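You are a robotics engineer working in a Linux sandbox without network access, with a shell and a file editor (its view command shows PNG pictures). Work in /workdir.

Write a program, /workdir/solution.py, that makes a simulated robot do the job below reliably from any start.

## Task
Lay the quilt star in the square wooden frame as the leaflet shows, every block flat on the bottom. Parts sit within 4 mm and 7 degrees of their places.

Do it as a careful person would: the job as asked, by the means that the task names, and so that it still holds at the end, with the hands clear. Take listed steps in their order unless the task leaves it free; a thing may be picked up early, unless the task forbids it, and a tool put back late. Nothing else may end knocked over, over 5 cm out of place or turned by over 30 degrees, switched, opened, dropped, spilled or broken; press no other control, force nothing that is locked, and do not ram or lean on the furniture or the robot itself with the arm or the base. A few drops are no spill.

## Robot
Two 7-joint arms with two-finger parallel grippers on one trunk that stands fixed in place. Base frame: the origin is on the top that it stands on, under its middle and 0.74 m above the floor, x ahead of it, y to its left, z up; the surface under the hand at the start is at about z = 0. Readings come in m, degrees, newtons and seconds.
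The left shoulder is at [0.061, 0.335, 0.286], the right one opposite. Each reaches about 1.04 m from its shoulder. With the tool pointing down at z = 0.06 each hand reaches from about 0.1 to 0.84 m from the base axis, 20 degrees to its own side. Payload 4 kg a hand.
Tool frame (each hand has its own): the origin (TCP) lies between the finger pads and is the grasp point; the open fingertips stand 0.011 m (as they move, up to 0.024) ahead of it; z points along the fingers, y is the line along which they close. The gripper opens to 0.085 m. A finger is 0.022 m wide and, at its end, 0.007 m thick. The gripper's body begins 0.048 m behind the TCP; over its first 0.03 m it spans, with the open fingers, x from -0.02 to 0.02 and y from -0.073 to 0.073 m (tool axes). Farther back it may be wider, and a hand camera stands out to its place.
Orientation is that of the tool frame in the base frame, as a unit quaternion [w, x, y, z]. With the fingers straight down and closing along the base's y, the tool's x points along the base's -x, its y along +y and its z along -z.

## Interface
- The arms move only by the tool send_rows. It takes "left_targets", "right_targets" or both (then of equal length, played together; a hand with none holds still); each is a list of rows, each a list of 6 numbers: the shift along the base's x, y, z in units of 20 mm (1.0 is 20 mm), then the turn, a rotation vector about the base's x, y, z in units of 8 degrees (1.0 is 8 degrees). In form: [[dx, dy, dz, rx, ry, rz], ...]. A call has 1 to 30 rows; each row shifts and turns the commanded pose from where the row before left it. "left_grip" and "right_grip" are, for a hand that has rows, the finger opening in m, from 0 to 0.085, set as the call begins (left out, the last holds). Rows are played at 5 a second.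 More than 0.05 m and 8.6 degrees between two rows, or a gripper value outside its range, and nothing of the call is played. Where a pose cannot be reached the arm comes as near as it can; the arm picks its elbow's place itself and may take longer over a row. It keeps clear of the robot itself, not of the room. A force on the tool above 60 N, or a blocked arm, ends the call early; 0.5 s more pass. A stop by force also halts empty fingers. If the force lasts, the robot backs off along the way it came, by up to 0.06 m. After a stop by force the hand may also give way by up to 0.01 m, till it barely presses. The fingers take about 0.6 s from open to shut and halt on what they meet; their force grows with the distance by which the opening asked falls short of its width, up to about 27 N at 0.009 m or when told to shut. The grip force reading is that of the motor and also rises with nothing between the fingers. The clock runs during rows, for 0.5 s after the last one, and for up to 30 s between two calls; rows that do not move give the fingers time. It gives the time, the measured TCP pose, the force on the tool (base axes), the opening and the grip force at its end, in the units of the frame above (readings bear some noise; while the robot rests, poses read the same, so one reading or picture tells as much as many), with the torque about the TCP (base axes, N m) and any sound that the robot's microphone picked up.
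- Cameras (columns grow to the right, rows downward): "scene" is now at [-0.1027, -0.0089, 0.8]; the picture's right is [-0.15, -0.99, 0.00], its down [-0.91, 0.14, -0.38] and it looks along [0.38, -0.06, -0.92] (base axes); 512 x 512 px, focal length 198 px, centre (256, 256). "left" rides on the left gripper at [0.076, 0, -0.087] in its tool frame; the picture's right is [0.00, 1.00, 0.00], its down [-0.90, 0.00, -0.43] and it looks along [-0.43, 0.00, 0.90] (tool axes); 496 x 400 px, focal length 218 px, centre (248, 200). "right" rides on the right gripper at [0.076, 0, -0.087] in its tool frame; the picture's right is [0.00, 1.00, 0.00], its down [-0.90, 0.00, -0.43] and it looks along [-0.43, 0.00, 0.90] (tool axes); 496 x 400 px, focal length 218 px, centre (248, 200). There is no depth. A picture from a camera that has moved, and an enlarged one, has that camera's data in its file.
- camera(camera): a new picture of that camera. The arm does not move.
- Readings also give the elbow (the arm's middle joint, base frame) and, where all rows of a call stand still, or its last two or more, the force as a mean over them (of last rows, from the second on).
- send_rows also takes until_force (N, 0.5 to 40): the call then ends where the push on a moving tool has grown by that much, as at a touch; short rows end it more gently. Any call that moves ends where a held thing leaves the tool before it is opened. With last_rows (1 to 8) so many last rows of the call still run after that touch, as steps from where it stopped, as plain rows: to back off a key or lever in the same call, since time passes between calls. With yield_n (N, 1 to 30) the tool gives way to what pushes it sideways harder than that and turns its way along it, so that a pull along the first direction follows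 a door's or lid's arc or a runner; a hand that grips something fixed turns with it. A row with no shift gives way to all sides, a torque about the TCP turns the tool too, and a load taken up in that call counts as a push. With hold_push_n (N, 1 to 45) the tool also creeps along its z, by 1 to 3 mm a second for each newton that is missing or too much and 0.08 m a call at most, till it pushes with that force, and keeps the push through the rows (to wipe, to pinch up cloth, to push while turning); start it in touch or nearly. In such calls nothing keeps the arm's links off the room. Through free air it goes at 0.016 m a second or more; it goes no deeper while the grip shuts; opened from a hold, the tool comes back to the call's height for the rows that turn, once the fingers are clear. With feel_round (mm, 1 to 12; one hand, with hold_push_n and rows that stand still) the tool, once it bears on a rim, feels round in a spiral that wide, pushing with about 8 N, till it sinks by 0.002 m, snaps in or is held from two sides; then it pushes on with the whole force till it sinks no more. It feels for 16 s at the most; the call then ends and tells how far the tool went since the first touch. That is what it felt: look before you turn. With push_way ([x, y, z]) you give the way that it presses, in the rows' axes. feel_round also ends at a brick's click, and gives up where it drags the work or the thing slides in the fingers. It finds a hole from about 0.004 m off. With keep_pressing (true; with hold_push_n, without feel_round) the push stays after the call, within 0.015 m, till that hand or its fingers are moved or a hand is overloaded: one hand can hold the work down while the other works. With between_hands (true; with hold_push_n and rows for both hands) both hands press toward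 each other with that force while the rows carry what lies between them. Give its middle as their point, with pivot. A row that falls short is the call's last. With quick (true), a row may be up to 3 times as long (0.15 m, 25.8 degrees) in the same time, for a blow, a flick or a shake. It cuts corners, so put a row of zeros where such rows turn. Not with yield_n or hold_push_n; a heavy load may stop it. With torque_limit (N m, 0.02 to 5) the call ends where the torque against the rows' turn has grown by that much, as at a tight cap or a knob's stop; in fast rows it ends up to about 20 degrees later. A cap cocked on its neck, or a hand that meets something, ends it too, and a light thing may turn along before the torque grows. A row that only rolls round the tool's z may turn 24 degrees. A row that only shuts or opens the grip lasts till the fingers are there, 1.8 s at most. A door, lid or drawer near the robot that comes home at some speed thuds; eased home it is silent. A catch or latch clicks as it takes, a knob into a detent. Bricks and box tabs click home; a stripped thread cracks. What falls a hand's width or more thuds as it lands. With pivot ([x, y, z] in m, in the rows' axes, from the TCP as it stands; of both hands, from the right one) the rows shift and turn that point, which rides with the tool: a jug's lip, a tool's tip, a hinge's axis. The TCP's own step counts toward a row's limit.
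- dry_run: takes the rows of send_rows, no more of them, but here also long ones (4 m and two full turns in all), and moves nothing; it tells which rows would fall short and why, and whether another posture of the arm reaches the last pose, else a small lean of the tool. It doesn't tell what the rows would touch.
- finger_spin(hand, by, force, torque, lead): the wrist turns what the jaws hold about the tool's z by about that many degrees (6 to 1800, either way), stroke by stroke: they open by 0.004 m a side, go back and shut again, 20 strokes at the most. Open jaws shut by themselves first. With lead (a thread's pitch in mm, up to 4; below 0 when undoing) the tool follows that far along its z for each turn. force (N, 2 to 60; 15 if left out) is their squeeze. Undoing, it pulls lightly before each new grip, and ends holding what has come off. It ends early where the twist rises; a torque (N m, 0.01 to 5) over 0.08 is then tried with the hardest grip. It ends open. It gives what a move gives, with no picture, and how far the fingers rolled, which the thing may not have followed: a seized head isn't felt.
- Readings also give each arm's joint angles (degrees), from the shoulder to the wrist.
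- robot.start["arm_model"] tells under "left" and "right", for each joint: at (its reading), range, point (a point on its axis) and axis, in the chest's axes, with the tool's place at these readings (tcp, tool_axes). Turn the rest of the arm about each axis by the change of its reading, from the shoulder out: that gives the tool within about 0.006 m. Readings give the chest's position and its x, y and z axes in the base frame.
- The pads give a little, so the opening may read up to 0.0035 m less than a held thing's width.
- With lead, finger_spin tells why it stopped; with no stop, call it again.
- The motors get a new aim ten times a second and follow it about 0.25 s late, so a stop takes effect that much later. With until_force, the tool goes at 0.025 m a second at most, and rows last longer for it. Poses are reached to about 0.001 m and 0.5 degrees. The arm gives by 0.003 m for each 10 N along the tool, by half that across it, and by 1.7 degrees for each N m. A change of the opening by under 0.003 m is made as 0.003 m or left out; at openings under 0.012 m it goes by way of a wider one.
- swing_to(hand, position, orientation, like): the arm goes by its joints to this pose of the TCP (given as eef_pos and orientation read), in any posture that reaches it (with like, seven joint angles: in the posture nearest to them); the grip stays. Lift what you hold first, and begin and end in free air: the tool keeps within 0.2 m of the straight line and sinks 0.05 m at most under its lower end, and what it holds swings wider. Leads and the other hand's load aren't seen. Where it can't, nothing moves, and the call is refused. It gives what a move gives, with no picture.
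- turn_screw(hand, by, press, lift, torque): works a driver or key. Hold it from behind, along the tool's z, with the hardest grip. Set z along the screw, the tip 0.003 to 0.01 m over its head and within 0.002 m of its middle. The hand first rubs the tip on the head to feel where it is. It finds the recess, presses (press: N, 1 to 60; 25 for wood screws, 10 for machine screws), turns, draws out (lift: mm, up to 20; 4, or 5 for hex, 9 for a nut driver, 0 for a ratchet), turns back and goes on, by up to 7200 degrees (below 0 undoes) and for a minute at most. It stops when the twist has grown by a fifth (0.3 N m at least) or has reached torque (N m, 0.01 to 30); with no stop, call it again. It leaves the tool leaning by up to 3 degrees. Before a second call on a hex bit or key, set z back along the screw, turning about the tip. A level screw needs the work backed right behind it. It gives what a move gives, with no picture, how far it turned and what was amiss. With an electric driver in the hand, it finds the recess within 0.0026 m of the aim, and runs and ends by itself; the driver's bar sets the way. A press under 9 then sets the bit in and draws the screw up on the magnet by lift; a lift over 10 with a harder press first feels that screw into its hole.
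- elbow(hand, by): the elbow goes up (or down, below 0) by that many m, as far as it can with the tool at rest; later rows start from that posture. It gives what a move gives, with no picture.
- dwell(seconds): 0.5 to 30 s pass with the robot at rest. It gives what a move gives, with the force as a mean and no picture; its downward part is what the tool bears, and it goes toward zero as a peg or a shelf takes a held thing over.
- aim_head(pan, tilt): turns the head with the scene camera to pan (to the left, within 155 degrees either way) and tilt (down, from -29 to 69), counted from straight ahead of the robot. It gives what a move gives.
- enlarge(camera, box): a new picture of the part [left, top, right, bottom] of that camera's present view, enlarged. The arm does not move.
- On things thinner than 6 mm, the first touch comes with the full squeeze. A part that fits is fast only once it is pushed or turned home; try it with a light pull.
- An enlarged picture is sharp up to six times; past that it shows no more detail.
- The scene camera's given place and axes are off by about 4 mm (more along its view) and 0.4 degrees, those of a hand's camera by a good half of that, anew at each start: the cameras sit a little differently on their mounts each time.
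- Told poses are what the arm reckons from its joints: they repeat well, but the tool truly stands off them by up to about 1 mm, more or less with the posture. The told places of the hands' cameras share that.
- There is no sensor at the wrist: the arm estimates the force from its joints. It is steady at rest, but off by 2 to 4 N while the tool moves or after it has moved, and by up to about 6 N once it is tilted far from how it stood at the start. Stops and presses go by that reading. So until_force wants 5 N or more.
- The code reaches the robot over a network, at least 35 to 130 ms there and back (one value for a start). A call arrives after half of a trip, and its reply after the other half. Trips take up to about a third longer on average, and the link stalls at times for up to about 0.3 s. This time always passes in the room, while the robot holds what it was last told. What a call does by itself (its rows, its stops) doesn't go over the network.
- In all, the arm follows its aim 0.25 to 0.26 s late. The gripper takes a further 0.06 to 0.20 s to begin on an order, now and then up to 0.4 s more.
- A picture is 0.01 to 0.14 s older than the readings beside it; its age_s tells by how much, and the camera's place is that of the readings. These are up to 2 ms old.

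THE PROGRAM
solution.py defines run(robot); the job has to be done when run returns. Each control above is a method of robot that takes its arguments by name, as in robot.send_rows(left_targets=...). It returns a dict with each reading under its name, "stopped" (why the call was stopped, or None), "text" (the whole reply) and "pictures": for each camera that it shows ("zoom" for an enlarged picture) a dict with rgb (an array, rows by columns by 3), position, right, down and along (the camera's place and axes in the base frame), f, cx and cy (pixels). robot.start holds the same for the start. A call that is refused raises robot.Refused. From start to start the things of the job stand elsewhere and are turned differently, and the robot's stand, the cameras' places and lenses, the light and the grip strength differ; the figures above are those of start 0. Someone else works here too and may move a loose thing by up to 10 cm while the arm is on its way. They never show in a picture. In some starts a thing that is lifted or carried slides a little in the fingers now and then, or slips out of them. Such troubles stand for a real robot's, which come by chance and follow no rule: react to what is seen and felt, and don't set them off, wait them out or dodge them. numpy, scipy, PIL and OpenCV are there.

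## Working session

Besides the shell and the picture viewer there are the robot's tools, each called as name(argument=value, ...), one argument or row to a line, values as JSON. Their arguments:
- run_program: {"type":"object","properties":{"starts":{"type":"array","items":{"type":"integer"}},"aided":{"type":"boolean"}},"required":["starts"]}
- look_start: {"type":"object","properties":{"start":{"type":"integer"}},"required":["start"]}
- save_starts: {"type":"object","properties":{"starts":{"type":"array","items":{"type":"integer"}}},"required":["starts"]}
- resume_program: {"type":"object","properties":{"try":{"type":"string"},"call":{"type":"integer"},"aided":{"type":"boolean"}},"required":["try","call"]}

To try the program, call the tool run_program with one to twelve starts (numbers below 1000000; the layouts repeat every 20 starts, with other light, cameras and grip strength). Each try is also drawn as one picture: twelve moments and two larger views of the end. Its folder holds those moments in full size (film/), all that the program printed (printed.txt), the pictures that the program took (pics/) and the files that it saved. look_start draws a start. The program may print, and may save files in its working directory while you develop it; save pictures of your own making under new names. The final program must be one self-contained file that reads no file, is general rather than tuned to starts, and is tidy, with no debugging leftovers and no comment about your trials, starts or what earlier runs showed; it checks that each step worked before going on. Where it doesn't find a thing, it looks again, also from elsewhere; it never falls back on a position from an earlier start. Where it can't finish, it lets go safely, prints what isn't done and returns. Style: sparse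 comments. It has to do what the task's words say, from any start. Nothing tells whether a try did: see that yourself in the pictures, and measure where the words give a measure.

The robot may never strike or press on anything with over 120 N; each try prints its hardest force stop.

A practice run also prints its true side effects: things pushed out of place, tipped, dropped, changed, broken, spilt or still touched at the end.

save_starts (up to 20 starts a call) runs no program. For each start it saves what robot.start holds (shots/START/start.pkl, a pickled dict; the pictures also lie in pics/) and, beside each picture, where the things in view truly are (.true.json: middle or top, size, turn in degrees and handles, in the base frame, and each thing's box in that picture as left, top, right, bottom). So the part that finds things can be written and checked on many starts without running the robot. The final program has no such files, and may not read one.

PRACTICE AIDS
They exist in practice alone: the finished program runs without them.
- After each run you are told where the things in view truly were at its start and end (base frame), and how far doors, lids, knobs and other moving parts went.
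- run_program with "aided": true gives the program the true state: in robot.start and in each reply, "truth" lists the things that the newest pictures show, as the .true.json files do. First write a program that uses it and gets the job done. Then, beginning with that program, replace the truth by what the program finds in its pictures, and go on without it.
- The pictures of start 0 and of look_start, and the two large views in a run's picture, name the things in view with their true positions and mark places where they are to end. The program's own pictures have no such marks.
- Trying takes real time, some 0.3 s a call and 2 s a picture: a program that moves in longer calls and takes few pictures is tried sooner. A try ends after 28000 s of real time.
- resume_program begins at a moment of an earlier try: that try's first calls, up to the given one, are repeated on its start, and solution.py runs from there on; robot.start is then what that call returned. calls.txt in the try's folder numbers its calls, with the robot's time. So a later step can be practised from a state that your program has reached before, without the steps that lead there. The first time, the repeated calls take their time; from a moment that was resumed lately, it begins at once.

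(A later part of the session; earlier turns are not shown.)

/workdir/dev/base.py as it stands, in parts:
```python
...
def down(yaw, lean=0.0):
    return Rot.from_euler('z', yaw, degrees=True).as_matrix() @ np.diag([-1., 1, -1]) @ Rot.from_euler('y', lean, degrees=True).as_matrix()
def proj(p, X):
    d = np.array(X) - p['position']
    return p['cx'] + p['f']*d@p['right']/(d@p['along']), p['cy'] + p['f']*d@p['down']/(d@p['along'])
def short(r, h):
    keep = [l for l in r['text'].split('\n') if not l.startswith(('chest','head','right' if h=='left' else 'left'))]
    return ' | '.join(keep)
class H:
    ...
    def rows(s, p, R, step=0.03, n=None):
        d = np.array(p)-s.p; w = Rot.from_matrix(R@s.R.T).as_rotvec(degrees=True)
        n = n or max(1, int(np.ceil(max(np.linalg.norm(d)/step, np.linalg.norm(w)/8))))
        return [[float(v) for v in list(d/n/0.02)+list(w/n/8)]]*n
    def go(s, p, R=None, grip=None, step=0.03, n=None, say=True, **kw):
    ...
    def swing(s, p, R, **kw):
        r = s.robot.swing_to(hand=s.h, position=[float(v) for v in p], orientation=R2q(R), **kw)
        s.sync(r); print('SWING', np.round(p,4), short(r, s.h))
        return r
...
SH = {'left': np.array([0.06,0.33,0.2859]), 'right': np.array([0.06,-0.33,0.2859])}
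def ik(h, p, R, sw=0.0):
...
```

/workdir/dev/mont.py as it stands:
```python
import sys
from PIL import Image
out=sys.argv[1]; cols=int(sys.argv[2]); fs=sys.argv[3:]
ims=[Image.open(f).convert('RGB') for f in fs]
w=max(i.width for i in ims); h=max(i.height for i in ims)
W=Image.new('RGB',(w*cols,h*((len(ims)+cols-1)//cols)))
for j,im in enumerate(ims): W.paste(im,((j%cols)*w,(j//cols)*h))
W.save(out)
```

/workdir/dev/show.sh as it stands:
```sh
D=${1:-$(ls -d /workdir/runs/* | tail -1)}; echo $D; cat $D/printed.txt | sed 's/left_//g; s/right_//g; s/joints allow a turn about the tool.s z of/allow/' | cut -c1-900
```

```bash
cd /workdir; for d in runs/007*; do sh dev/show.sh $d; done; ls runs/007*1/pics | grep png | tr '\n' ' '
```

```text
runs/007_start0
SWING [ 0.42 -0.3   0.25] t: 11.9 | eef_pos: [0.4197, -0.3, 0.2502] | orientation: [0.0, 0.708, -0.706, 0.001] | ft_force: [-1.4, 0.4, 0.5] | moment: [-0.05, -0.19, 0.07] | finger_gap: 0.0853 | gripper_force: 0.0 | joint angles: [5.5, 10.8, 1.0, 105.5, -0.1, 63.6, -94.2] | elbow: [0.1389, -0.328, 0.6988]
SWING [0.42 0.3  0.25] t: 24.3 | eef_pos: [0.42, 0.3004, 0.2502] | orientation: [-0.001, 0.706, 0.708, -0.001] | ft_force: [0.3, -1.4, -1.9] | moment: [0.3, 0.02, -0.12] | finger_gap: 0.0853 | gripper_force: 0.1 | joint angles: [5.0, 11.0, 0.6, 105.3, -0.1, 63.9, -94.5] | elbow: [0.14, 0.3281, 0.699]
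low t 26.2 err [-0.2 -0.1 -0.2] [0. 0. 0.] J [19.8, 21.5, -2.7, 120.8, 1.6, 37.9, -113.6] sw 2.1 F [0.4, 0.0, -1.5] gap 0.0853 0.0 None
yaw-135 t 28.0 err [ 0.1 -0.2  0.1] [-0.02 -0.26 -0.33] J [11.3, 22.0, -13.8, 120.8, 8.6, 37.8, -75.6] sw 6.6 F [-0.1, 0.1, -1.3] gap 0.0853 0.0 None
yaw-180 t 29.8 err [ 0.3 -0.3 -0.3] [-0.    0.11 -0.23] J [1.1, 24.2, -27.2, 120.0, 17.0, 39.5, -39.3] sw 12.7 F [1.1, 0.7, -0.3] gap 0.0853 0.0 None
yaw135 t 31.5 err [ 0.  -0.1  0.1] [-0.17  0.19 -0.28] J [-8.3, 27.2, -40.2, 119.8, 26.0, 41.8, -3.3] sw 19.5 F [0.8, -1.1, -1.0] gap 0.0853 0.0 None
yaw90 t 33.3 err [ 0.  -0.1  0.3] [-0.08 -0.08 -0.16] J [-15.6, 31.3, -51.8, 119.7, 35.0, 45.3, 32.3] sw 26.8 F [0.4, -0.6, -1.3] gap 0.0853 0.0 None
yaw135 t 35.1 err [ 0.  -0.4 -0.1] [-0.17  0.19 -0.13] J [-8.0, 27.2, -39.8, 119.8, 25.7, 41.7, -3.3] sw 19.3 F [0.7, 0.3, -0.7] gap 0.0853 0.0 None
yaw180 t 36.8 err [ 0.1 -0.3 -0.1] [-0.34  0.11 -0.23] J [1.1, 24.0, -26.7, 120.2, 16.2, 39.1, -38.2] sw 12.4 F [0.4, 0.6, -1.1] gap 0.0853 0.0 None
yaw-135 t 38.6 err [-0.4 -0.2 -0.3] [-0.38 -0.28  0.03] J [10.0, 22.1, -15.1, 121.0, 8.8, 37.6, -76.0] sw 7.1 F [0.0, 0.8, -1.2] gap 0.0853 0.1 None
yaw-90 t 40.4 err [ 0.1 -0.1  0. ] [-0.08 -0.24  0.16] J [20.4, 21.3, -1.9, 121.1, 1.2, 37.5, -113.2] sw 2.0 F [-1.1, 0.8, -1.5] gap 0.0853 0.0 None
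frame t 44.1 err [-0.2  0.  -0.6] [-0.08  0.14 -0.27] J [32.3, 38.4, -34.6, 97.3, 26.0, 52.5, -46.9] sw 22.6 F [-0.4, 2.0, -1.2] gap 0.0853 0.0 None
tray t 47.6 err [ 1.   0.4 -0.1] [-0.12 -0.4   0.18] J [0.8, 19.1, -5.2, 125.1, 2.8, 35.5, -88.1] sw 2.9 F [0.5, -1.1, -1.5] gap 0.0853 0.1 None
frame t 50.9 err [-0.3  0.2 -0.1] [ 0.    0.   -0.38] J [32.4, 38.4, -34.7, 97.4, 26.5, 52.6, -47.3] sw 22.8 F [0.2, 0.7, -0.9] gap 0.0853 0.0 None
tray t 54.3 err [ 0.2  1.3 -0.2] [ 0.05 -0.41  0.02] J [0.8, 19.0, -5.2, 125.3, 3.1, 35.5, -88.2] sw 3.0 F [0.7, 0.2, -0.8] gap 0.0853 0.1 None
elbow t 55.2 err [ 0.3  0.4 -0.3] [ 0.21 -0.42 -0.23] J [1.1, 19.0, -5.2, 125.2, 3.3, 35.5, -88.5] sw 3.0 F [0.6, 0.7, -1.2] gap 0.0853 0.0 None
frame t 58.7 err [ 0.3 -0.3 -0.2] [ 0.06  0.22 -0.13] J [32.8, 40.3, -33.9, 98.3, 27.8, 50.2, -48.6] sw 22.9 F [1.0, 0.1, -0.9] gap 0.0853 0.0 None
zero t 59.4 err [ 0.6 -0.1  0. ] [-0.08  0.14 -0.02] J [32.7, 40.3, -33.9, 98.4, 27.8, 50.1, -48.7] sw 23.0 F [1.1, 0.1, -0.6] gap 0.0853 0.1 None
zero t 60.2 err [0.6 0.  0. ] [-0.08  0.14 -0.02] J [32.7, 40.3, -33.9, 98.4, 27.8, 50.1, -48.7] sw 23.0 F [1.1, -0.1, -0.6] gap 0.0853 0.1 None
zero t 61.0 err [ 0.6 -0.1  0. ] [-0.08  0.14 -0.02] J [32.7, 40.3, -33.9, 98.4, 27.8, 50.1, -48.7] sw 23.0 F [1.1, 0.0, -0.6] gap 0.0853 0.0 None
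zero t 61.7 err [0.6 0.  0. ] [-0.08  0.14 -0.02] J [32.7, 40.3, -33.9, 98.4, 27.8, 50.1, -48.7] sw 23.0 F [1.0, 0.0, -0.6] gap 0.0853 0.0 None
zero t 62.5 err [0.6 0.  0. ] [-0.08  0.14 -0.02] J [32.7, 40.3, -33.9, 98.4, 27.8, 50.1, -48.7] sw 23.0 F [1.0, 0.0, -0.6] gap 0.0853 0.1 None
tiny x t 63.2 err [0.3 0.  0. ] [-0.08  0.14 -0.02] J [32.7, 40.3, -33.9, 98.4, 27.8, 50.1, -48.7] sw 23.0 F [1.1, 0.0, -0.6] gap 0.0853 0.0 None
tiny x t 64.0 err [-0.  0.  0.] [-0.08  0.14 -0.02] J [32.7, 40.3, -33.9, 98.4, 27.8, 50.1, -48.7] sw 23.0 F [1.1, 0.0, -0.6] gap 0.0853 0.1 None
tiny x t 64.8 err [0.4 0.  0. ] [-0.08  0.14  0.09] J [32.7, 40.3, -33.9, 98.3, 27.8, 50.1, -48.6] sw 22.9 F [0.3, 0.3, -1.8] gap 0.0853 0.0 None
tiny x t 65.5 err [-0.  0.  0.] [-0.08  0.14 -0.02] J [32.7, 40.3, -33.9, 98.3, 27.8, 50.1, -48.6] sw 23.0 F [0.4, 0.2, -1.9] gap 0.0853 0.0 None
tiny x t 66.3 err [-0.3  0.   0. ] [-0.08  0.14 -0.02] J [32.7, 40.3, -33.9, 98.3, 27.8, 50.1, -48.6] sw 23.0 F [0.3, 0.3, -1.8] gap 0.0853 0.0 None
tiny x t 67.1 err [ 0.8 -0.2  0.1] [-0.08  0.14  0.09] J [32.6, 40.4, -33.9, 98.1, 27.8, 50.2, -48.4] sw 23.0 F [0.6, 0.6, -1.1] gap 0.0853 0.0 None
tiny y t 67.8 err [ 0.6 -0.5  0. ] [-0.08  0.14 -0.02] J [32.6, 40.4, -33.9, 98.1, 27.8, 50.2, -48.5] sw 23.0 F [0.5, 0.6, -1.1] gap 0.0853 0.0 None
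tiny y t 68.6 err [0.7 0.5 0.1] [0.06 0.22 0.09] J [32.5, 40.3, -33.9, 98.3, 27.8, 50.1, -48.4] sw 23.1 F [-0.6, 0.7, -0.1] gap 0.0853 0.0 None
tiny y t 69.4 err [0.7 0.  0.2] [-0.08  0.14 -0.02] J [32.5, 40.3, -33.9, 98.3, 27.8, 50.1, -48.4] sw 23.1 F [-0.7, 0.7, -0.1] gap 0.0853 0.1 None
tiny y t 70.1 err [ 0.7 -0.3  0.1] [-0.08  0.14 -0.02] J [32.5, 40.3, -33.9, 98.3, 27.8, 50.1, -48.4] sw 23.0 F [-0.8, 0.6, -0.1] gap 0.0853 0.1 None
tiny y t 70.9 err [ 0.8  0.7 -0.1] [ 0.06  0.22 -0.02] J [32.4, 40.3, -33.9, 98.4, 27.8, 50.0, -48.3] sw 22.9 F [-0.1, 1.6, -0.5] gap 0.0853 0.0 None
tiny y t 71.7 err [0.8 0.2 0. ] [-0.08  0.14 -0.02] J [32.4, 40.3, -33.9, 98.4, 27.8, 50.0, -48.3] sw 23.0 F [-0.1, 1.6, -0.4] gap 0.0853 0.1 None
2mm z t 72.6 err [-0.3  0.2  0.1] [ 0.06  0.22 -0.02] J [32.6, 40.4, -33.7, 98.7, 27.9, 49.7, -48.6] sw 22.9 F [-0.6, 0.1, 0.0] gap 0.0853 0.0 None
2mm z t 73.3 err [0.3 0.2 0.2] [0.06 0.22 0.09] J [32.6, 40.5, -33.6, 98.7, 28.0, 49.5, -48.6] sw 23.0 F [-0.1, 0.8, 0.1] gap 0.0853 0.1 None
2mm z t 74.1 err [-0.   0.3  0.2] [ 0.06  0.22 -0.02] J [32.7, 40.7, -33.5, 98.8, 28.2, 49.2, -48.7] sw 22.8 F [0.9, -0.1, -0.3] gap 0.0853 0.0 None
2mm z t 74.9 err [-0.2 -0.   0.2] [ 0.06  0.22 -0.02] J [32.8, 40.9, -33.3, 98.9, 28.3, 48.9, -48.8] sw 23.0 F [0.4, -0.7, -0.5] gap 0.0853 0.1 None
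2mm z t 75.6 err [-0.3  0.2 -0.1] [ 0.06  0.22 -0.02] J [32.9, 41.1, -33.2, 99.1, 28.4, 48.6, -48.9] sw 22.9 F [1.2, 0.2, -1.4] gap 0.0853 0.1 None
2mm z t 76.4 err [-0.   0.2 -0.2] [ 0.06  0.22 -0.02] J [33.0, 41.3, -33.0, 99.2, 28.5, 48.3, -49.0] sw 22.8 F [-0.1, -0.1, -1.8] gap 0.0853 0.1 None
tiny yaw t 77.2 err [0.1 0.2 0.1] [-0.08  0.14 -0.22] J [33.0, 41.2, -33.0, 99.2, 28.5, 48.3, -49.0] sw 22.8 F [-0.1, -0.1, -1.8] gap 0.0853 0.1 None
tiny yaw t 77.9 err [0.1 0.2 0.1] [-0.08  0.14 -0.42] J [33.0, 41.2, -33.1, 99.2, 28.5, 48.3, -49.0] sw 22.9 F [-0.1, -0.1, -1.7] gap 0.0853 0.1 None
tiny yaw t 78.7 err [ 0.1  0.2 -0.1] [ 0.06  0.22 -0.15] J [33.1, 41.2, -32.9, 99.2, 28.4, 48.2, -49.4] sw 22.6 F [-0.5, -0.4, -1.6] gap 0.0853 0.1 None
tiny yaw t 79.5 err [0.1 0.2 0.1] [-0.08  0.14 -0.35] J [33.1, 41.2, -32.9, 99.2, 28.4, 48.2, -49.4] sw 22.8 F [-0.5, -0.5, -1.7] gap 0.0853 0.1 None
tiny yaw t 80.2 err [0.1 0.2 0. ] [-0.08  0.14 -0.55] J [33.1, 41.2, -32.9, 99.2, 28.4, 48.2, -49.4] sw 22.7 F [-0.5, -0.4, -1.6] gap 0.0853 0.0 None
tiny yaw t 81.0 err [ 0.1  0.2 -0.1] [ 0.03  0.11 -0.16] J [33.2, 41.2, -32.8, 99.2, 28.3, 48.2, -49.8] sw 22.6 F [0.9, -1.5, -0.7] gap 0.0853 0.1 None
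20mm z t 82.3 err [0.2 0.2 0.6] [ 0.03  0.11 -0.16] J [32.4, 39.3, -33.8, 98.1, 26.8, 51.0, -48.5] sw 22.6 F [1.1, 0.3, -0.6] gap 0.0853 0.1 None
20mm z t 83.7 err [-0.3  0.3 -0.4] [ 0.06  0.22 -0.16] J [33.4, 41.1, -32.4, 99.2, 28.0, 48.1, -49.6] sw 22.3 F [0.5, 0.9, -1.1] gap 0.0853 0.0 None
20mm z t 85.1 err [ 0.4 -0.3  0.5] [ 0.03  0.11 -0.16] J [32.7, 39.2, -33.5, 98.0, 26.5, 50.9, -48.4] sw 22.3 F [1.6, -0.1, -1.0] gap 0.0853 0.0 None
20mm z t 86.4 err [ 0.2  0.1 -0.2] [ 0.06  0.22 -0.16] J [33.5, 41.1, -32.1, 99.1, 27.7, 48.1, -49.3] sw 22.2 F [1.0, 0.0, -1.0] gap 0.0853 0.0 None
20mm z t 87.8 err [0.5 0.2 0.1] [ 0.03  0.11 -0.16] J [32.8, 39.2, -33.2, 98.0, 26.3, 50.8, -48.1] sw 22.2 F [0.3, 1.0, -1.2] gap 0.0853 0.1 None
20mm z t 89.2 err [ 0.2  0.4 -0.1] [ 0.06  0.22 -0.16] J [33.0, 41.3, -32.9, 99.1, 28.4, 48.3, -49.9] sw 22.9 F [-0.8, -0.4, -1.5] gap 0.0853 0.0 None
20mm z slow t 92.1 err [0.5 0.4 1. ] [ 0.03  0.11 -0.16] J [32.3, 39.3, -34.0, 98.1, 26.9, 51.1, -48.6] sw 22.7 F [-0.1, 0.1, 0.1] gap 0.0853 0.1 None
20mm z slow t 95.1 err [ 0.5  0.2 -0.3] [ 0.06  0.22 -0.16] J [33.2, 41.2, -32.6, 99.1, 28.2, 48.2, -49.6] sw 22.5 F [0.9, 0.5, -0.2] gap 0.0853 0.0 None
20mm z slow t 98.1 err [0.2 0.1 0.5] [ 0.03  0.11 -0.16] J [32.5, 39.2, -33.7, 98.1, 26.6, 51.0, -48.4] sw 22.6 F [1.0, 0.0, -1.7] gap 0.0853 0.0 None
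20mm z slow t 101.0 err [-0.3 -0.  -0.5] [ 0.06  0.22 -0.16] J [33.5, 41.1, -32.3, 99.2, 27.9, 48.1, -49.5] sw 22.3 F [1.2, 1.1, 0.8] gap 0.0853 0.0 None
20mm z slow t 104.0 err [ 0.2 -0.2  0.9] [ 0.03  0.11 -0.16] J [32.7, 39.1, -33.3, 98.0, 26.3, 50.9, -48.2] sw 22.3 F [2.1, -0.8, 0.5] gap 0.0853 0.2 None
20mm z slow t 107.0 err [0.5 0.1 0.2] [ 0.06  0.22 -0.16] J [33.6, 41.0, -32.0, 99.1, 27.6, 48.1, -49.1] sw 21.9 F [0.1, 0.0, -0.9] gap 0.0853 0.0 None
runs/007_start1
SWING [ 0.42 -0.3   0.25] t: 12.4 | eef_pos: [0.4196, -0.2998, 0.2501] | orientation: [-0.001, 0.708, -0.706, -0.001] | ft_force: [0.0, 0.0, 0.0] | moment: [-0.01, 0.01, 0.06] | finger_gap: 0.0851 | gripper_force: 0.0 | joint angles: [5.4, 10.8, 1.1, 105.6, -0.4, 63.6, -94.0] | elbow: [0.139, -0.328, 0.6989]
SWING [0.42 0.3  0.25] t: 16.8 | eef_pos: [0.4198, 0.3006, 0.2497] | orientation: [0.001, 0.708, 0.707, -0.001] | ft_force: [1.0, -1.2, 0.7] | moment: [0.03, 0.36, 0.09] | finger_gap: 0.0851 | gripper_force: 0.2 | joint angles: [4.7, 10.8, 0.4, 105.6, -0.1, 63.5, -94.2] | elbow: [0.139, 0.3291, 0.6989]
over t 18.6 err [-0.7 -0.7  0.5] [ 0.24 -0.09  0.08] J [-4.7, 14.5, 3.2, 132.3, -1.2, 33.1, -78.3] sw 0.2 F [-0.5, -0.1, 1.2] gap 0.0573 0.0 None
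{'name': 'square block', 'centre': [0.337, 0.366, 0.015], 'size': [0.045, 0.045, 0.017], 'yaw': -93.0, 'tilt': 0, 'foot_top_z': [0.006, 0.023]}
down t 20.1 err [ 0.  -0.8 -0.3] [ 0.32 -0.01 -0.08] J [-5.2, 25.4, 2.6, 136.4, -2.7, 18.2, -76.9] sw 0.1 F [0.7, -2.1, 1.1] gap 0.0573 0.1 None
down t 21.5 err [ 0.3 -0.6  0.1] [ 0.32 -0.01  0.08] J [-5.6, 29.1, 2.1, 137.3, -3.3, 13.5, -76.4] sw 0.2 F [-1.1, 0.5, 1.0] gap 0.0573 0.1 None
grip t 23.2 err [ 0.3 -0.6  0.3] [ 0.24 -0.09  0.08] J [-5.6, 29.1, 2.1, 137.3, -3.3, 13.5, -76.4] sw 0.2 F [-1.1, 0.6, 0.8] gap 0.0451 28.8 None
up t 25.0 err [-0.2 -0.7  0.5] [ 0.24 -0.09  0.08] J [-4.1, 19.7, 3.9, 134.8, -2.5, 25.4, -77.0] sw -0.3 F [0.5, -0.4, -1.8] gap 0.0451 28.6 None
put t 26.9 err [ 0.4 -1.   0. ] [ 0.32 -0.01  0.08] J [-5.0, 27.3, 2.9, 136.9, -3.9, 15.8, -75.7] sw -0.2 F [0.9, 0.1, 2.0] gap 0.0451 28.6 None
put t 29.4 err [0. 0. 0.] [0. 0. 0.] J [-5.3, 29.1, 2.5, 137.5, -4.2, 13.5, -75.4] sw -0.1 F [1.0, 2.0, 1.1] gap 0.0451 28.0 stopped in row 9 (left hand): the force on the tool changed by as much as was asked; the commanded pose now lies on the row's line, as far along as the tool got
open t 30.9 err [ 1.   0.1 -0.1] [0. 0. 0.] J [-5.3, 29.1, 2.6, 137.3, -4.3, 13.6, -75.4] sw -0.1 F [1.2, -0.8, 0.0] gap 0.0531 0.0 None
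up t 32.2 err [0.3 0.1 0.5] [-0.08 -0.08 -0.  ] J [-2.6, 14.5, 5.8, 132.3, -2.2, 33.1, -77.0] sw -0.6 F [0.4, -0.9, -1.3] gap 0.0531 0.1 None
over t 33.6 err [0.5 0.2 0.5] [ 0.28 -0.23 -0.08] J [13.5, 15.6, -2.4, 130.7, 1.6, 33.7, -81.5] sw 1.9 F [-0.7, 0.1, 0.9] gap 0.0445 0.1 None
{'name': 'yellow diamond block', 'centre': [0.337, 0.253, 0.019], 'size': [0.079, 0.035, 0.025], 'yaw': -93.0, 'tilt': 0, 'foot_top_z': [0.006, 0.031]}
down t 34.9 err [1.  0.2 0.3] [ 0.06 -0.1   0.02] J [14.0, 24.0, -1.5, 134.2, 1.9, 21.7, -81.7] sw 1.8 F [0.8, -0.3, 1.7] gap 0.0445 0.1 None
down t 36.4 err [ 0.9  0.1 -0.3] [ 0.06 -0.1   0.02] J [14.5, 27.7, -1.0, 135.2, 1.9, 16.9, -81.8] sw 1.7 F [2.2, -0.8, 2.2] gap 0.0445 0.1 None
grip t 37.9 err [ 0.9  0.1 -0.2] [ 0.06 -0.1   0.02] J [14.5, 27.7, -1.0, 135.2, 1.9, 16.9, -81.8] sw 1.7 F [2.0, -0.8, 2.5] gap 0.032 28.5 None
up t 39.6 err [0.6 0.6 0.4] [ 0.06 -0.1   0.02] J [14.1, 18.9, -1.4, 132.4, 1.1, 28.6, -80.9] sw 1.6 F [0.7, -0.7, -0.8] gap 0.032 28.7 None
put t 41.6 err [0.2 0.5 0.2] [ 0.06 -0.1   0.02] J [14.7, 25.8, -0.8, 134.9, 1.3, 19.2, -81.1] sw 1.5 F [0.2, 0.2, 1.4] gap 0.032 28.1 None
put t 43.9 err [0. 0. 0.] [0. 0. 0.] J [14.9, 27.7, -0.6, 135.2, 1.2, 16.9, -81.0] sw 1.4 F [2.3, -0.3, 0.4] gap 0.032 28.7 stopped in row 9 (left hand): the force on the tool changed by as much as was asked; the commanded pose now lies on the row's line, as far along as the tool got
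open t 45.0 err [ 0.  -0.1  0. ] [0. 0. 0.] J [14.8, 27.7, -0.6, 135.2, 1.2, 16.9, -81.0] sw 1.5 F [2.4, -0.4, 0.3] gap 0.04 0.0 None
up t 46.3 err [-0.4  0.   0.1] [-0.12  0.19  0.  ] J [14.5, 15.6, -0.8, 130.7, 0.3, 33.8, -80.0] sw 1.4 F [0.2, -0.6, -0.8] gap 0.04 0.0 None
over t 48.0 err [ 0.  -0.2  0.3] [-0.17  0.16 -0.11] J [2.4, 20.6, 1.8, 122.1, -0.7, 37.5, -86.3] sw -0.3 F [0.0, -0.1, 0.1] gap 0.0435 0.1 None
{'name': 'triangle block', 'centre': [0.398, -0.324, 0.015], 'size': [0.06, 0.032, 0.017], 'yaw': -86.0, 'tilt': 0, 'foot_top_z': [0.006, 0.023]}
down t 49.6 err [-0.4  0.2  0.1] [-0.17  0.16 -0.11] J [2.4, 29.1, 1.8, 125.7, -1.5, 25.5, -85.6] sw -0.2 F [0.6, -0.6, 1.2] gap 0.0435 0.1 None
down t 51.0 err [0.1 0.2 0.3] [-0.17  0.16 -0.11] J [2.3, 32.1, 1.8, 126.4, -1.8, 21.6, -85.3] sw -0.1 F [-0.1, 0.4, 0.1] gap 0.0435 0.1 None
grip t 52.7 err [0.  0.2 0.3] [-0.17  0.16 -0.11] J [2.3, 32.1, 1.8, 126.5, -1.8, 21.6, -85.3] sw -0.1 F [-0.2, 0.4, 0.2] gap 0.0317 28.3 None
up t 54.4 err [-0.1 -0.1  0.5] [-0.25  0.07 -0.11] J [3.1, 24.6, 2.7, 124.2, -1.6, 31.4, -85.4] sw 0.0 F [0.2, 0.5, -0.5] gap 0.0317 29.2 None
put t 56.4 err [ 0.1  0.2 -0.4] [-0.17  0.16 -0.11] J [2.8, 30.7, 2.4, 126.1, -2.4, 23.4, -84.6] sw 0.1 F [1.6, 0.8, 0.5] gap 0.0317 28.8 None
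put t 59.0 err [0. 0. 0.] [0. 0. 0.] J [2.8, 32.2, 2.3, 126.4, -2.7, 21.6, -84.4] sw 0.2 F [0.5, -0.2, 1.0] gap 0.0317 28.5 stopped in row 9 (right hand): the force on the tool changed by as much as was asked; the commanded pose now lies on the row's line, as far along as the tool got
open t 60.0 err [ 0.   0.  -0.1] [0. 0. 0.] J [2.8, 32.2, 2.3, 126.4, -2.7, 21.6, -84.4] sw 0.2 F [0.6, -0.3, 0.5] gap 0.0403 0.1 None
up t 61.2 err [-0.9  0.1  0.2] [-0.   -0.   -0.08] J [4.3, 20.4, 4.1, 122.4, -1.9, 37.3, -85.1] sw 0.5 F [-0.3, 0.1, 0.0] gap 0.0403 0.1 None
over t 63.0 err [-0.9  1.  -0.4] [0.23 0.11 0.25] J [20.9, 23.5, 0.7, 117.0, -0.9, 39.5, -96.8] sw -0.9 F [0.6, -0.7, 0.2] gap 0.0435 0.1 None
{'name': 'red diamond block', 'centre': [0.405, -0.2, 0.023], 'size': [0.079, 0.035, 0.033], 'yaw': 80.0, 'tilt': 0, 'foot_top_z': [0.006, 0.039]}
down t 64.3 err [-0.6  0.6 -0.8] [0.39 0.12 0.  ] J [19.8, 29.1, -0.6, 119.5, -0.2, 31.4, -97.7] sw -1.5 F [0.7, 1.0, 1.1] gap 0.0435 0.0 None
down t 65.7 err [-0.2  0.7 -0.2] [0.39 0.12 0.16] J [19.9, 31.8, -0.4, 120.4, -0.3, 27.8, -97.4] sw -1.5 F [0.2, 0.4, -0.1] gap 0.0435 0.1 None
grip t 66.9 err [-0.2  0.8 -0.1] [ 0.41 -0.04  0.16] J [19.9, 31.7, -0.4, 120.4, -0.3, 27.8, -97.5] sw -1.5 F [0.4, 0.1, 0.0] gap 0.032 28.7 None
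up t 68.6 err [-1.   0.3  0.2] [0.39 0.12 0.16] J [20.2, 25.0, -0.1, 118.0, -0.5, 37.0, -97.2] sw -1.2 F [-0.4, -0.6, -1.9] gap 0.032 29.0 None
put t 70.8 err [-0.9  0.4 -0.7] [0.39 0.12 0.16] J [20.3, 30.4, 0.1, 120.1, -0.9, 29.5, -96.9] sw -1.0 F [0.6, -0.5, -0.1] gap 0.032 28.8 None
put t 73.3 err [0. 0. 0.] [0. 0. 0.] J [20.4, 31.7, 0.2, 120.4, -1.0, 27.8, -96.7] sw -1.1 F [-1.0, 0.5, -0.6] gap 0.032 29.4 stopped in row 9 (right hand): the force on the tool changed by as much as was asked; the commanded pose now lies on the row's line, as far along as the tool got
open t 74.8 err [0.1 0.  0. ] [0. 0. 0.] J [20.4, 31.7, 0.2, 120.4, -1.0, 27.8, -96.7] sw -1.1 F [-0.7, 0.5, -0.9] gap 0.04 0.1 None
up t 76.0 err [-0.3 -0.7  0.3] [ 0.02 -0.16 -0.  ] J [20.7, 23.4, 0.8, 117.0, -1.1, 39.5, -96.6] sw -0.8 F [1.8, 0.2, -0.6] gap 0.04 0.1 None
000_left.png 000_right.png 000_scene.png 006_left.png 007_zoom.png 011_left.png 012_zoom.png 015_left.png 016_zoom.png 017_left.png 018_zoom.png 025_left.png 026_zoom.png 031_left.png 032_zoom.png 034_left.png 035_zoom.png 036_left.png 037_zoom.png 045_right.png 046_zoom.png 050_right.png 051_zoom.png 054_right.png 055_zoom.png 056_right.png 057_zoom.png 064_right.png 065_zoom.png 070_right.png 071_zoom.png 073_right.png 074_zoom.png 075_right.png 076_zoom.png 083_scene.png 
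```

```bash
cd /workdir; P=runs/007_start1/pics; python3 dev/mont.py dev/a.png 3 $P/011_left.png $P/016_zoom.png $P/018_zoom.png $P/032_zoom.png $P/035_zoom.png $P/037_zoom.png $P/051_zoom.png $P/055_zoom.png $P/057_zoom.png  $P/073_right.png $P/074_zoom.png $P/076_zoom.png
```

```text
(no output)
```

View /workdir/dev/a.png

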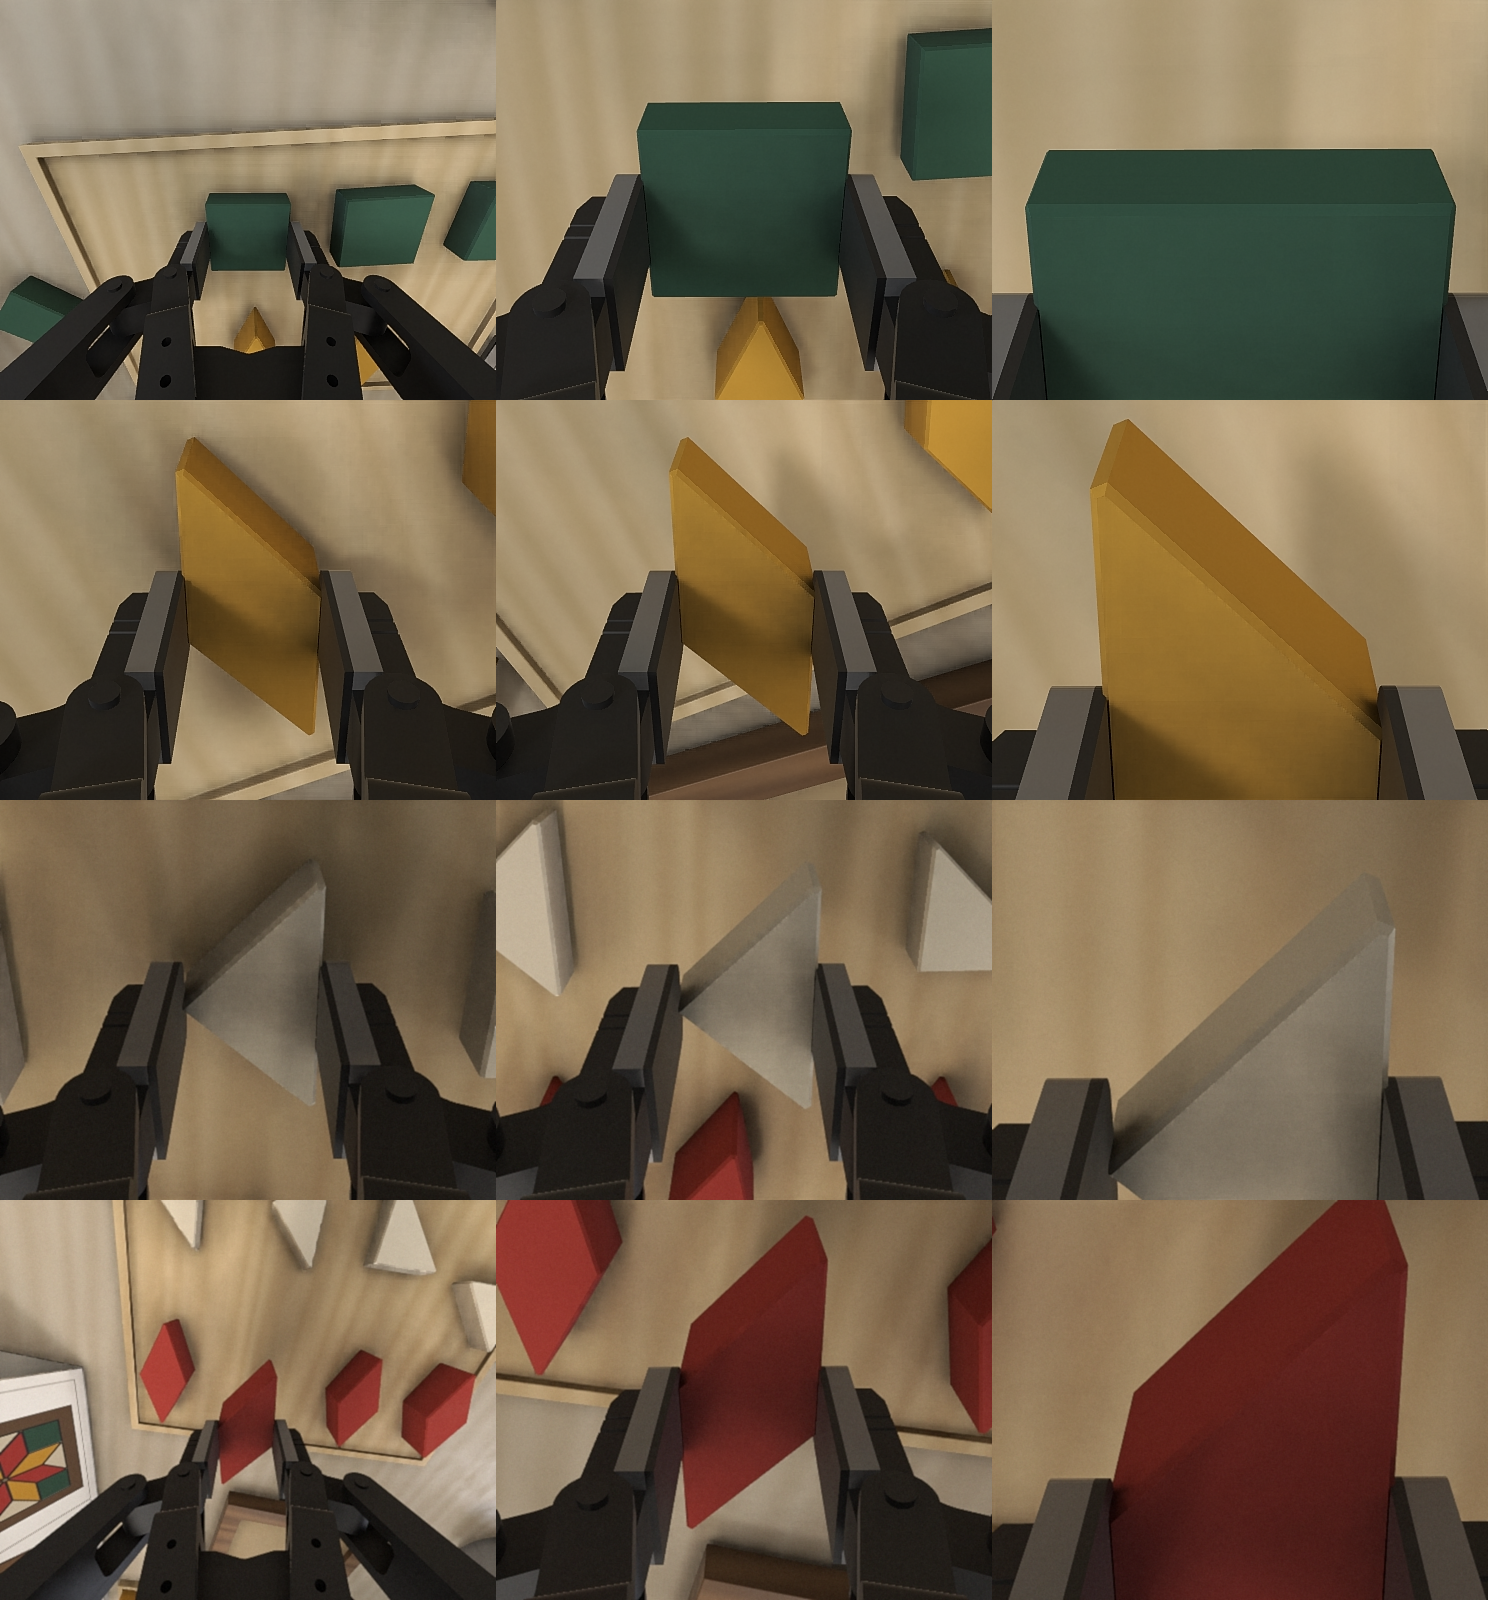

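```bash
cd /workdir; cat dev/base.py | sed 's/print(/log(/' > solution.py; cat >> solution.py <<'EOF'
def log(*a):
    with open('log.txt','a') as f: print(*a,file=f)
def run(robot):
    import json
    L = H(robot,'left'); R = H(robot,'right')
    T = robot.start['truth']
    fr = [t for t in T if 'frame' in t['name']][0]['centre']
    def Y(A,y):
        cur=np.degrees(np.arctan2(-A.R[1,0],-A.R[0,0]))%360
        for a in np.linspace(cur,y,4)[1:]: yield a
    def trav(A,p,y):
        p0=A.p.copy(); rows=[]
        for k,a in enumerate(list(Y(A,y))):
            q=p0+(np.array(p)-p0)*(k+1)/3; rows+=A.rows(q,down(a),0.045); A.p,A.R=q,down(a)
        r=robot.send_rows(**{A.h+'_targets':rows}); log(short(r,A.h)); return r
    R.swing([0.42,-0.36,0.28],down(180),like=ik('right',[0.42,-0.36,0.28],down(180)))
    L.swing([0.36,0.50,0.28],down(200),like=ik('left',[0.36,0.50,0.28],down(200)))
    robot.aim_head(pan=0,tilt=62)
    p=robot.camera(camera='scene')['pictures']['scene']
    for y in (0.3,-0.03,-0.36):
        u,v=proj(p,[0.3,y,0]); h=p['f']*0.3
        robot.enlarge(camera='scene',box=[int(u-h),int(v-h),int(u+h),int(v+h)])
    u,v=proj(p,[0.6,fr[1],0.1]); h=p['f']*0.3
    robot.enlarge(camera='scene',box=[int(u-h),int(v-h),int(u+h),int(v+h)])
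    if robot.start['head pan, tilt'][0]==3.9:
        robot.aim_head(pan=0,tilt=15); robot.camera(camera='scene')
        robot.aim_head(pan=-50,tilt=15); robot.camera(camera='scene')
        robot.aim_head(pan=0,tilt=62)
    for A,park,py in ((L,[0.36,0.50,0.28],200),(R,[0.42,-0.36,0.28],180)):
        az=np.degrees(np.arctan2(fr[1]-SH[A.h][1],fr[0]-0.06))
        for rel,z in ((-90,0.2),(0,0.16),(90,0.2)):
            y=180+az+rel
            c=np.array([fr[0],fr[1],z])+0.025*np.array([np.cos(np.radians(y)),np.sin(np.radians(y)),0])
            trav(A,c,y); robot.camera(camera=A.h)
            if rel==0: robot.enlarge(camera=A.h,box=[93,0,403,250])
        trav(A,[0.36,0.22 if A is L else -0.28,0.24],180); robot.camera(camera=A.h)
        if robot.start['head pan, tilt'][0]==3.9 and A is L:
            trav(A,[0.33,0.1,0.25],200)
            A.go(A.p,down(200,-25)); robot.camera(camera=A.h); A.go(A.p,down(200,25)); robot.camera(camera=A.h); A.go(A.p,down(200))
        trav(A,park,py)
EOF
```

```text
(no output)
```

run_program(
  starts=[1,3,5,7,12,19],
  aided=true,
)

```text
start 1: the program ran to its end; ended at 64 s after 39 calls; force stops 0; side effects: none; picture: runs/008_start1/film.png
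truly, at the start (base frame, m): square wooden frame middle [0.302, 0.046, 0.011], turned 176.0 degrees; square block middle [0.174, 0.296, 0.009], turned -133.0 degrees; square block middle [0.337, 0.366, 0.015], turned -93.0 degrees; square block middle [0.413, 0.366, 0.015], turned -89.0 degrees; square block middle [0.489, 0.366, 0.015], turned -92.0 degrees; triangle block middle [0.239, -0.303, 0.015], turned 139.0 degrees; triangle block middle [0.331, -0.319, 0.015], turned -40.0 degrees; triangle block middle [0.398, -0.324, 0.015], turned -86.0 degrees; triangle block middle [0.474, -0.32, 0.015], turned -89.0 degrees; yellow diamond block middle [0.172, 0.22, 0.013], turned -165.0 degrees; yellow diamond block middle [0.337, 0.253, 0.019], turned -93.0 degrees; yellow diamond block middle [0.413, 0.253, 0.019], turned -89.0 degrees; yellow diamond block middle [0.499, 0.214, 0.019], turned -56.0 degrees; red diamond block middle [0.24, -0.216, 0.023], turned -85.0 degrees; red diamond block middle [0.316, -0.212, 0.023], turned -90.0 degrees; red diamond block middle [0.405, -0.2, 0.023], turned 80.0 degrees
truly, at the end (base frame, m): square wooden frame middle [0.302, 0.046, 0.011], turned 176.0 degrees; square block middle [0.174, 0.296, 0.009], turned -133.0 degrees; square block middle [0.337, 0.366, 0.015], turned -93.0 degrees; square block middle [0.413, 0.366, 0.015], turned -89.0 degrees; square block middle [0.489, 0.366, 0.015], turned -92.0 degrees; triangle block middle [0.239, -0.303, 0.015], turned 139.0 degrees; triangle block middle [0.331, -0.319, 0.015], turned -40.0 degrees; triangle block middle [0.398, -0.324, 0.015], turned -86.0 degrees; triangle block middle [0.474, -0.32, 0.015], turned -89.0 degrees; yellow diamond block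 middle [0.172, 0.22, 0.013], turned -165.0 degrees; yellow diamond block middle [0.337, 0.253, 0.019], turned -93.0 degrees; yellow diamond block middle [0.413, 0.253, 0.019], turned -89.0 degrees; yellow diamond block middle [0.499, 0.214, 0.019], turned -56.0 degrees; red diamond block middle [0.24, -0.216, 0.023], turned -85.0 degrees; red diamond block middle [0.316, -0.212, 0.023], turned -90.0 degrees; red diamond block middle [0.405, -0.2, 0.023], turned 80.0 degrees

start 3: the program ran to its end; ended at 47 s after 28 calls; force stops 0; side effects: none; picture: runs/008_start3/film.png
truly, at the start (base frame, m): square wooden frame middle [0.418, -0.064, 0.011], turned 93.0 degrees; square block middle [0.172, 0.2, 0.009], turned 130.0 degrees; square block middle [0.255, 0.287, 0.015], turned 105.0 degrees; square block middle [0.413, 0.266, 0.015], turned -89.0 degrees; square block middle [0.489, 0.266, 0.015], turned -92.0 degrees; triangle block middle [0.225, -0.42, 0.015], turned 135.0 degrees; triangle block middle [0.331, -0.369, 0.015], turned -1.0 degrees; triangle block middle [0.396, -0.414, 0.015], turned -95.0 degrees; triangle block middle [0.471, -0.422, 0.015], turned -98.0 degrees; yellow diamond block middle [0.12, 0.084, 0.013], turned -113.0 degrees; yellow diamond block middle [0.337, 0.153, 0.019], turned -93.0 degrees; yellow diamond block middle [0.413, 0.153, 0.019], turned -89.0 degrees; yellow diamond block middle [0.489, 0.153, 0.019], turned -92.0 degrees; red diamond block middle [0.257, -0.282, 0.023], turned -94.0 degrees; red diamond block middle [0.333, -0.29, 0.023], turned -99.0 degrees; red diamond block middle [0.408, -0.297, 0.023], turned -95.0 degrees
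truly, at the end (base frame, m): square wooden frame middle [0.418, -0.064, 0.011], turned 93.0 degrees; square block middle [0.172, 0.2, 0.009], turned 130.0 degrees; square block middle [0.255, 0.287, 0.015], turned 105.0 degrees; square block middle [0.413, 0.266, 0.015], turned -89.0 degrees; square block middle [0.489, 0.266, 0.015], turned -92.0 degrees; triangle block middle [0.225, -0.42, 0.015], turned 135.0 degrees; triangle block middle [0.331, -0.369, 0.015], turned -1.0 degrees; triangle block middle [0.396, -0.414, 0.015], turned -95.0 degrees; triangle block middle [0.471, -0.422, 0.015], turned -98.0 degrees; yellow diamond block middle [0.12, 0.084, 0.013], turned -113.0 degrees; yellow diamond block middle [0.337, 0.153, 0.019], turned -93.0 degrees; yellow diamond block middle [0.413, 0.153, 0.019], turned -89.0 degrees; yellow diamond block middle [0.489, 0.153, 0.019], turned -92.0 degrees; red diamond block middle [0.257, -0.282, 0.023], turned -94.0 degrees; red diamond block middle [0.333, -0.29, 0.023], turned -99.0 degrees; red diamond block middle [0.408, -0.297, 0.023], turned -95.0 degrees

start 5: the program ran to its end; ended at 48 s after 28 calls; force stops 0; side effects: none; picture: runs/008_start5/film.png
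truly, at the start (base frame, m): square wooden frame middle [0.345, 0.028, 0.011], turned 165.0 degrees; square block middle [0.261, 0.366, 0.015], turned -88.0 degrees; square block middle [0.337, 0.366, 0.015], turned -93.0 degrees; square block middle [0.413, 0.366, 0.015], turned -89.0 degrees; square block middle [0.489, 0.366, 0.015], turned -92.0 degrees; triangle block middle [0.232, -0.313, 0.015], turned -92.0 degrees; triangle block middle [0.308, -0.318, 0.015], turned -97.0 degrees; triangle block middle [0.383, -0.296, 0.015], turned -138.0 degrees; triangle block middle [0.46, -0.327, 0.015], turned -96.0 degrees; yellow diamond block middle [0.169, 0.245, 0.013], turned 103.0 degrees; yellow diamond block middle [0.337, 0.253, 0.019], turned -93.0 degrees; yellow diamond block middle [0.413, 0.253, 0.019], turned -89.0 degrees; yellow diamond block middle [0.489, 0.253, 0.019], turned -92.0 degrees; red diamond block middle [0.24, -0.196, 0.023], turned -92.0 degrees; red diamond block middle [0.316, -0.201, 0.023], turned -97.0 degrees; red diamond block middle [0.392, -0.205, 0.023], turned -93.0 degrees
truly, at the end (base frame, m): square wooden frame middle [0.345, 0.028, 0.011], turned 165.0 degrees; square block middle [0.261, 0.366, 0.015], turned -88.0 degrees; square block middle [0.337, 0.366, 0.015], turned -93.0 degrees; square block middle [0.413, 0.366, 0.015], turned -89.0 degrees; square block middle [0.489, 0.366, 0.015], turned -92.0 degrees; triangle block middle [0.232, -0.313, 0.015], turned -92.0 degrees; triangle block middle [0.308, -0.318, 0.015], turned -97.0 degrees; triangle block middle [0.383, -0.296, 0.015], turned -138.0 degrees; triangle block middle [0.46, -0.327, 0.015], turned -96.0 degrees; yellow diamond block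 middle [0.169, 0.245, 0.013], turned 103.0 degrees; yellow diamond block middle [0.337, 0.253, 0.019], turned -93.0 degrees; yellow diamond block middle [0.413, 0.253, 0.019], turned -89.0 degrees; yellow diamond block middle [0.489, 0.253, 0.019], turned -92.0 degrees; red diamond block middle [0.24, -0.196, 0.023], turned -92.0 degrees; red diamond block middle [0.316, -0.201, 0.023], turned -97.0 degrees; red diamond block middle [0.392, -0.205, 0.023], turned -93.0 degrees

start 7: the program ran to its end; ended at 43 s after 28 calls; force stops 0; side effects: none; picture: runs/008_start7/film.png
truly, at the start (base frame, m): square wooden frame middle [0.336, -0.102, 0.011], turned -87.0 degrees; square block middle [0.124, 0.213, 0.009], turned -146.0 degrees; square block middle [0.296, 0.269, 0.015], turned 21.0 degrees; square block middle [0.363, 0.266, 0.015], turned -89.0 degrees; square block middle [0.424, 0.24, 0.015], turned -89.0 degrees; triangle block middle [0.191, -0.464, 0.015], turned -80.0 degrees; triangle block middle [0.259, -0.431, 0.015], turned -71.0 degrees; triangle block middle [0.331, -0.453, 0.015], turned -137.0 degrees; triangle block middle [0.438, -0.474, 0.015], turned -135.0 degrees; yellow diamond block middle [0.211, 0.153, 0.019], turned -88.0 degrees; yellow diamond block middle [0.287, 0.153, 0.019], turned -93.0 degrees; yellow diamond block middle [0.363, 0.153, 0.019], turned -89.0 degrees; yellow diamond block middle [0.439, 0.153, 0.019], turned -92.0 degrees; red diamond block middle [0.175, -0.38, 0.023], turned -93.0 degrees; red diamond block middle [0.251, -0.338, 0.023], turned -85.0 degrees; red diamond block middle [0.326, -0.305, 0.023], turned -2.0 degrees
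truly, at the end (base frame, m): square wooden frame middle [0.336, -0.102, 0.011], turned -87.0 degrees; square block middle [0.124, 0.213, 0.009], turned -146.0 degrees; square block middle [0.296, 0.269, 0.015], turned 21.0 degrees; square block middle [0.363, 0.266, 0.015], turned -89.0 degrees; square block middle [0.424, 0.24, 0.015], turned -89.0 degrees; triangle block middle [0.191, -0.464, 0.015], turned -80.0 degrees; triangle block middle [0.259, -0.431, 0.015], turned -71.0 degrees; triangle block middle [0.331, -0.453, 0.015], turned -137.0 degrees; triangle block middle [0.438, -0.474, 0.015], turned -135.0 degrees; yellow diamond block middle [0.211, 0.153, 0.019], turned -88.0 degrees; yellow diamond block middle [0.287, 0.153, 0.019], turned -93.0 degrees; yellow diamond block middle [0.363, 0.153, 0.019], turned -89.0 degrees; yellow diamond block middle [0.439, 0.153, 0.019], turned -92.0 degrees; red diamond block middle [0.175, -0.38, 0.023], turned -93.0 degrees; red diamond block middle [0.251, -0.338, 0.023], turned -85.0 degrees; red diamond block middle [0.326, -0.305, 0.023], turned -2.0 degrees

start 12: the program ran to its end; ended at 50 s after 28 calls; force stops 0; side effects: none; picture: runs/008_start12/film.png
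truly, at the start (base frame, m): square wooden frame middle [0.428, -0.033, 0.011], turned -92.0 degrees; square block middle [0.142, 0.133, 0.009], turned 91.0 degrees; square block middle [0.305, 0.321, 0.015], turned -56.0 degrees; square block middle [0.413, 0.316, 0.015], turned -89.0 degrees; square block middle [0.483, 0.302, 0.015], turned 127.0 degrees; triangle block middle [0.251, -0.432, 0.015], turned -167.0 degrees; triangle block middle [0.321, -0.356, 0.015], turned -54.0 degrees; triangle block middle [0.409, -0.358, 0.015], turned 59.0 degrees; triangle block middle [0.472, -0.36, 0.015], turned -84.0 degrees; yellow diamond block middle [0.261, 0.203, 0.019], turned -88.0 degrees; yellow diamond block middle [0.321, 0.225, 0.019], turned 98.0 degrees; yellow diamond block middle [0.413, 0.203, 0.019], turned -89.0 degrees; yellow diamond block middle [0.489, 0.203, 0.019], turned -92.0 degrees; red diamond block middle [0.23, -0.278, 0.023], turned -80.0 degrees; red diamond block middle [0.305, -0.266, 0.023], turned -85.0 degrees; red diamond block middle [0.38, -0.255, 0.023], turned -81.0 degrees
truly, at the end (base frame, m): square wooden frame middle [0.428, -0.033, 0.011], turned -92.0 degrees; square block middle [0.142, 0.133, 0.009], turned 91.0 degrees; square block middle [0.305, 0.321, 0.015], turned -56.0 degrees; square block middle [0.413, 0.316, 0.015], turned -89.0 degrees; square block middle [0.483, 0.302, 0.015], turned 127.0 degrees; triangle block middle [0.251, -0.432, 0.015], turned -167.0 degrees; triangle block middle [0.321, -0.356, 0.015], turned -54.0 degrees; triangle block middle [0.409, -0.358, 0.015], turned 59.0 degrees; triangle block middle [0.472, -0.36, 0.015], turned -84.0 degrees; yellow diamond block middle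 [0.261, 0.203, 0.019], turned -88.0 degrees; yellow diamond block middle [0.321, 0.225, 0.019], turned 98.0 degrees; yellow diamond block middle [0.413, 0.203, 0.019], turned -89.0 degrees; yellow diamond block middle [0.489, 0.203, 0.019], turned -92.0 degrees; red diamond block middle [0.23, -0.278, 0.023], turned -80.0 degrees; red diamond block middle [0.305, -0.266, 0.023], turned -85.0 degrees; red diamond block middle [0.38, -0.255, 0.023], turned -81.0 degrees

start 19: the program ran to its end; ended at 48 s after 28 calls; force stops 0; side effects: none; picture: runs/008_start19/film.png
truly, at the start (base frame, m): square wooden frame middle [0.328, 0.044, 0.011], turned -175.0 degrees; square block middle [0.261, 0.416, 0.015], turned -88.0 degrees; square block middle [0.337, 0.416, 0.015], turned -93.0 degrees; square block middle [0.413, 0.416, 0.015], turned -89.0 degrees; square block middle [0.489, 0.416, 0.015], turned -92.0 degrees; triangle block middle [0.252, -0.306, 0.015], turned -88.0 degrees; triangle block middle [0.328, -0.306, 0.015], turned -93.0 degrees; triangle block middle [0.404, -0.306, 0.015], turned -89.0 degrees; triangle block middle [0.466, -0.316, 0.015], turned -128.0 degrees; yellow diamond block middle [0.167, 0.3, 0.013], turned 51.0 degrees; yellow diamond block middle [0.337, 0.303, 0.019], turned -93.0 degrees; yellow diamond block middle [0.413, 0.303, 0.019], turned -89.0 degrees; yellow diamond block middle [0.489, 0.303, 0.019], turned -92.0 degrees; red diamond block middle [0.252, -0.189, 0.023], turned -88.0 degrees; red diamond block middle [0.328, -0.189, 0.023], turned -93.0 degrees; red diamond block middle [0.404, -0.189, 0.023], turned -89.0 degrees
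truly, at the end (base frame, m): square wooden frame middle [0.328, 0.044, 0.011], turned -175.0 degrees; square block middle [0.261, 0.416, 0.015], turned -88.0 degrees; square block middle [0.337, 0.416, 0.015], turned -93.0 degrees; square block middle [0.413, 0.416, 0.015], turned -89.0 degrees; square block middle [0.489, 0.416, 0.015], turned -92.0 degrees; triangle block middle [0.252, -0.306, 0.015], turned -88.0 degrees; triangle block middle [0.328, -0.306, 0.015], turned -93.0 degrees; triangle block middle [0.404, -0.306, 0.015], turned -89.0 degrees; triangle block middle [0.466, -0.316, 0.015], turned -128.0 degrees; yellow diamond block middle [0.167, 0.3, 0.013], turned 51.0 degrees; yellow diamond block middle [0.337, 0.303, 0.019], turned -93.0 degrees; yellow diamond block middle [0.413, 0.303, 0.019], turned -89.0 degrees; yellow diamond block middle [0.489, 0.303, 0.019], turned -92.0 degrees; red diamond block middle [0.252, -0.189, 0.023], turned -88.0 degrees; red diamond block middle [0.328, -0.189, 0.023], turned -93.0 degrees; red diamond block middle [0.404, -0.189, 0.023], turned -89.0 degrees
```

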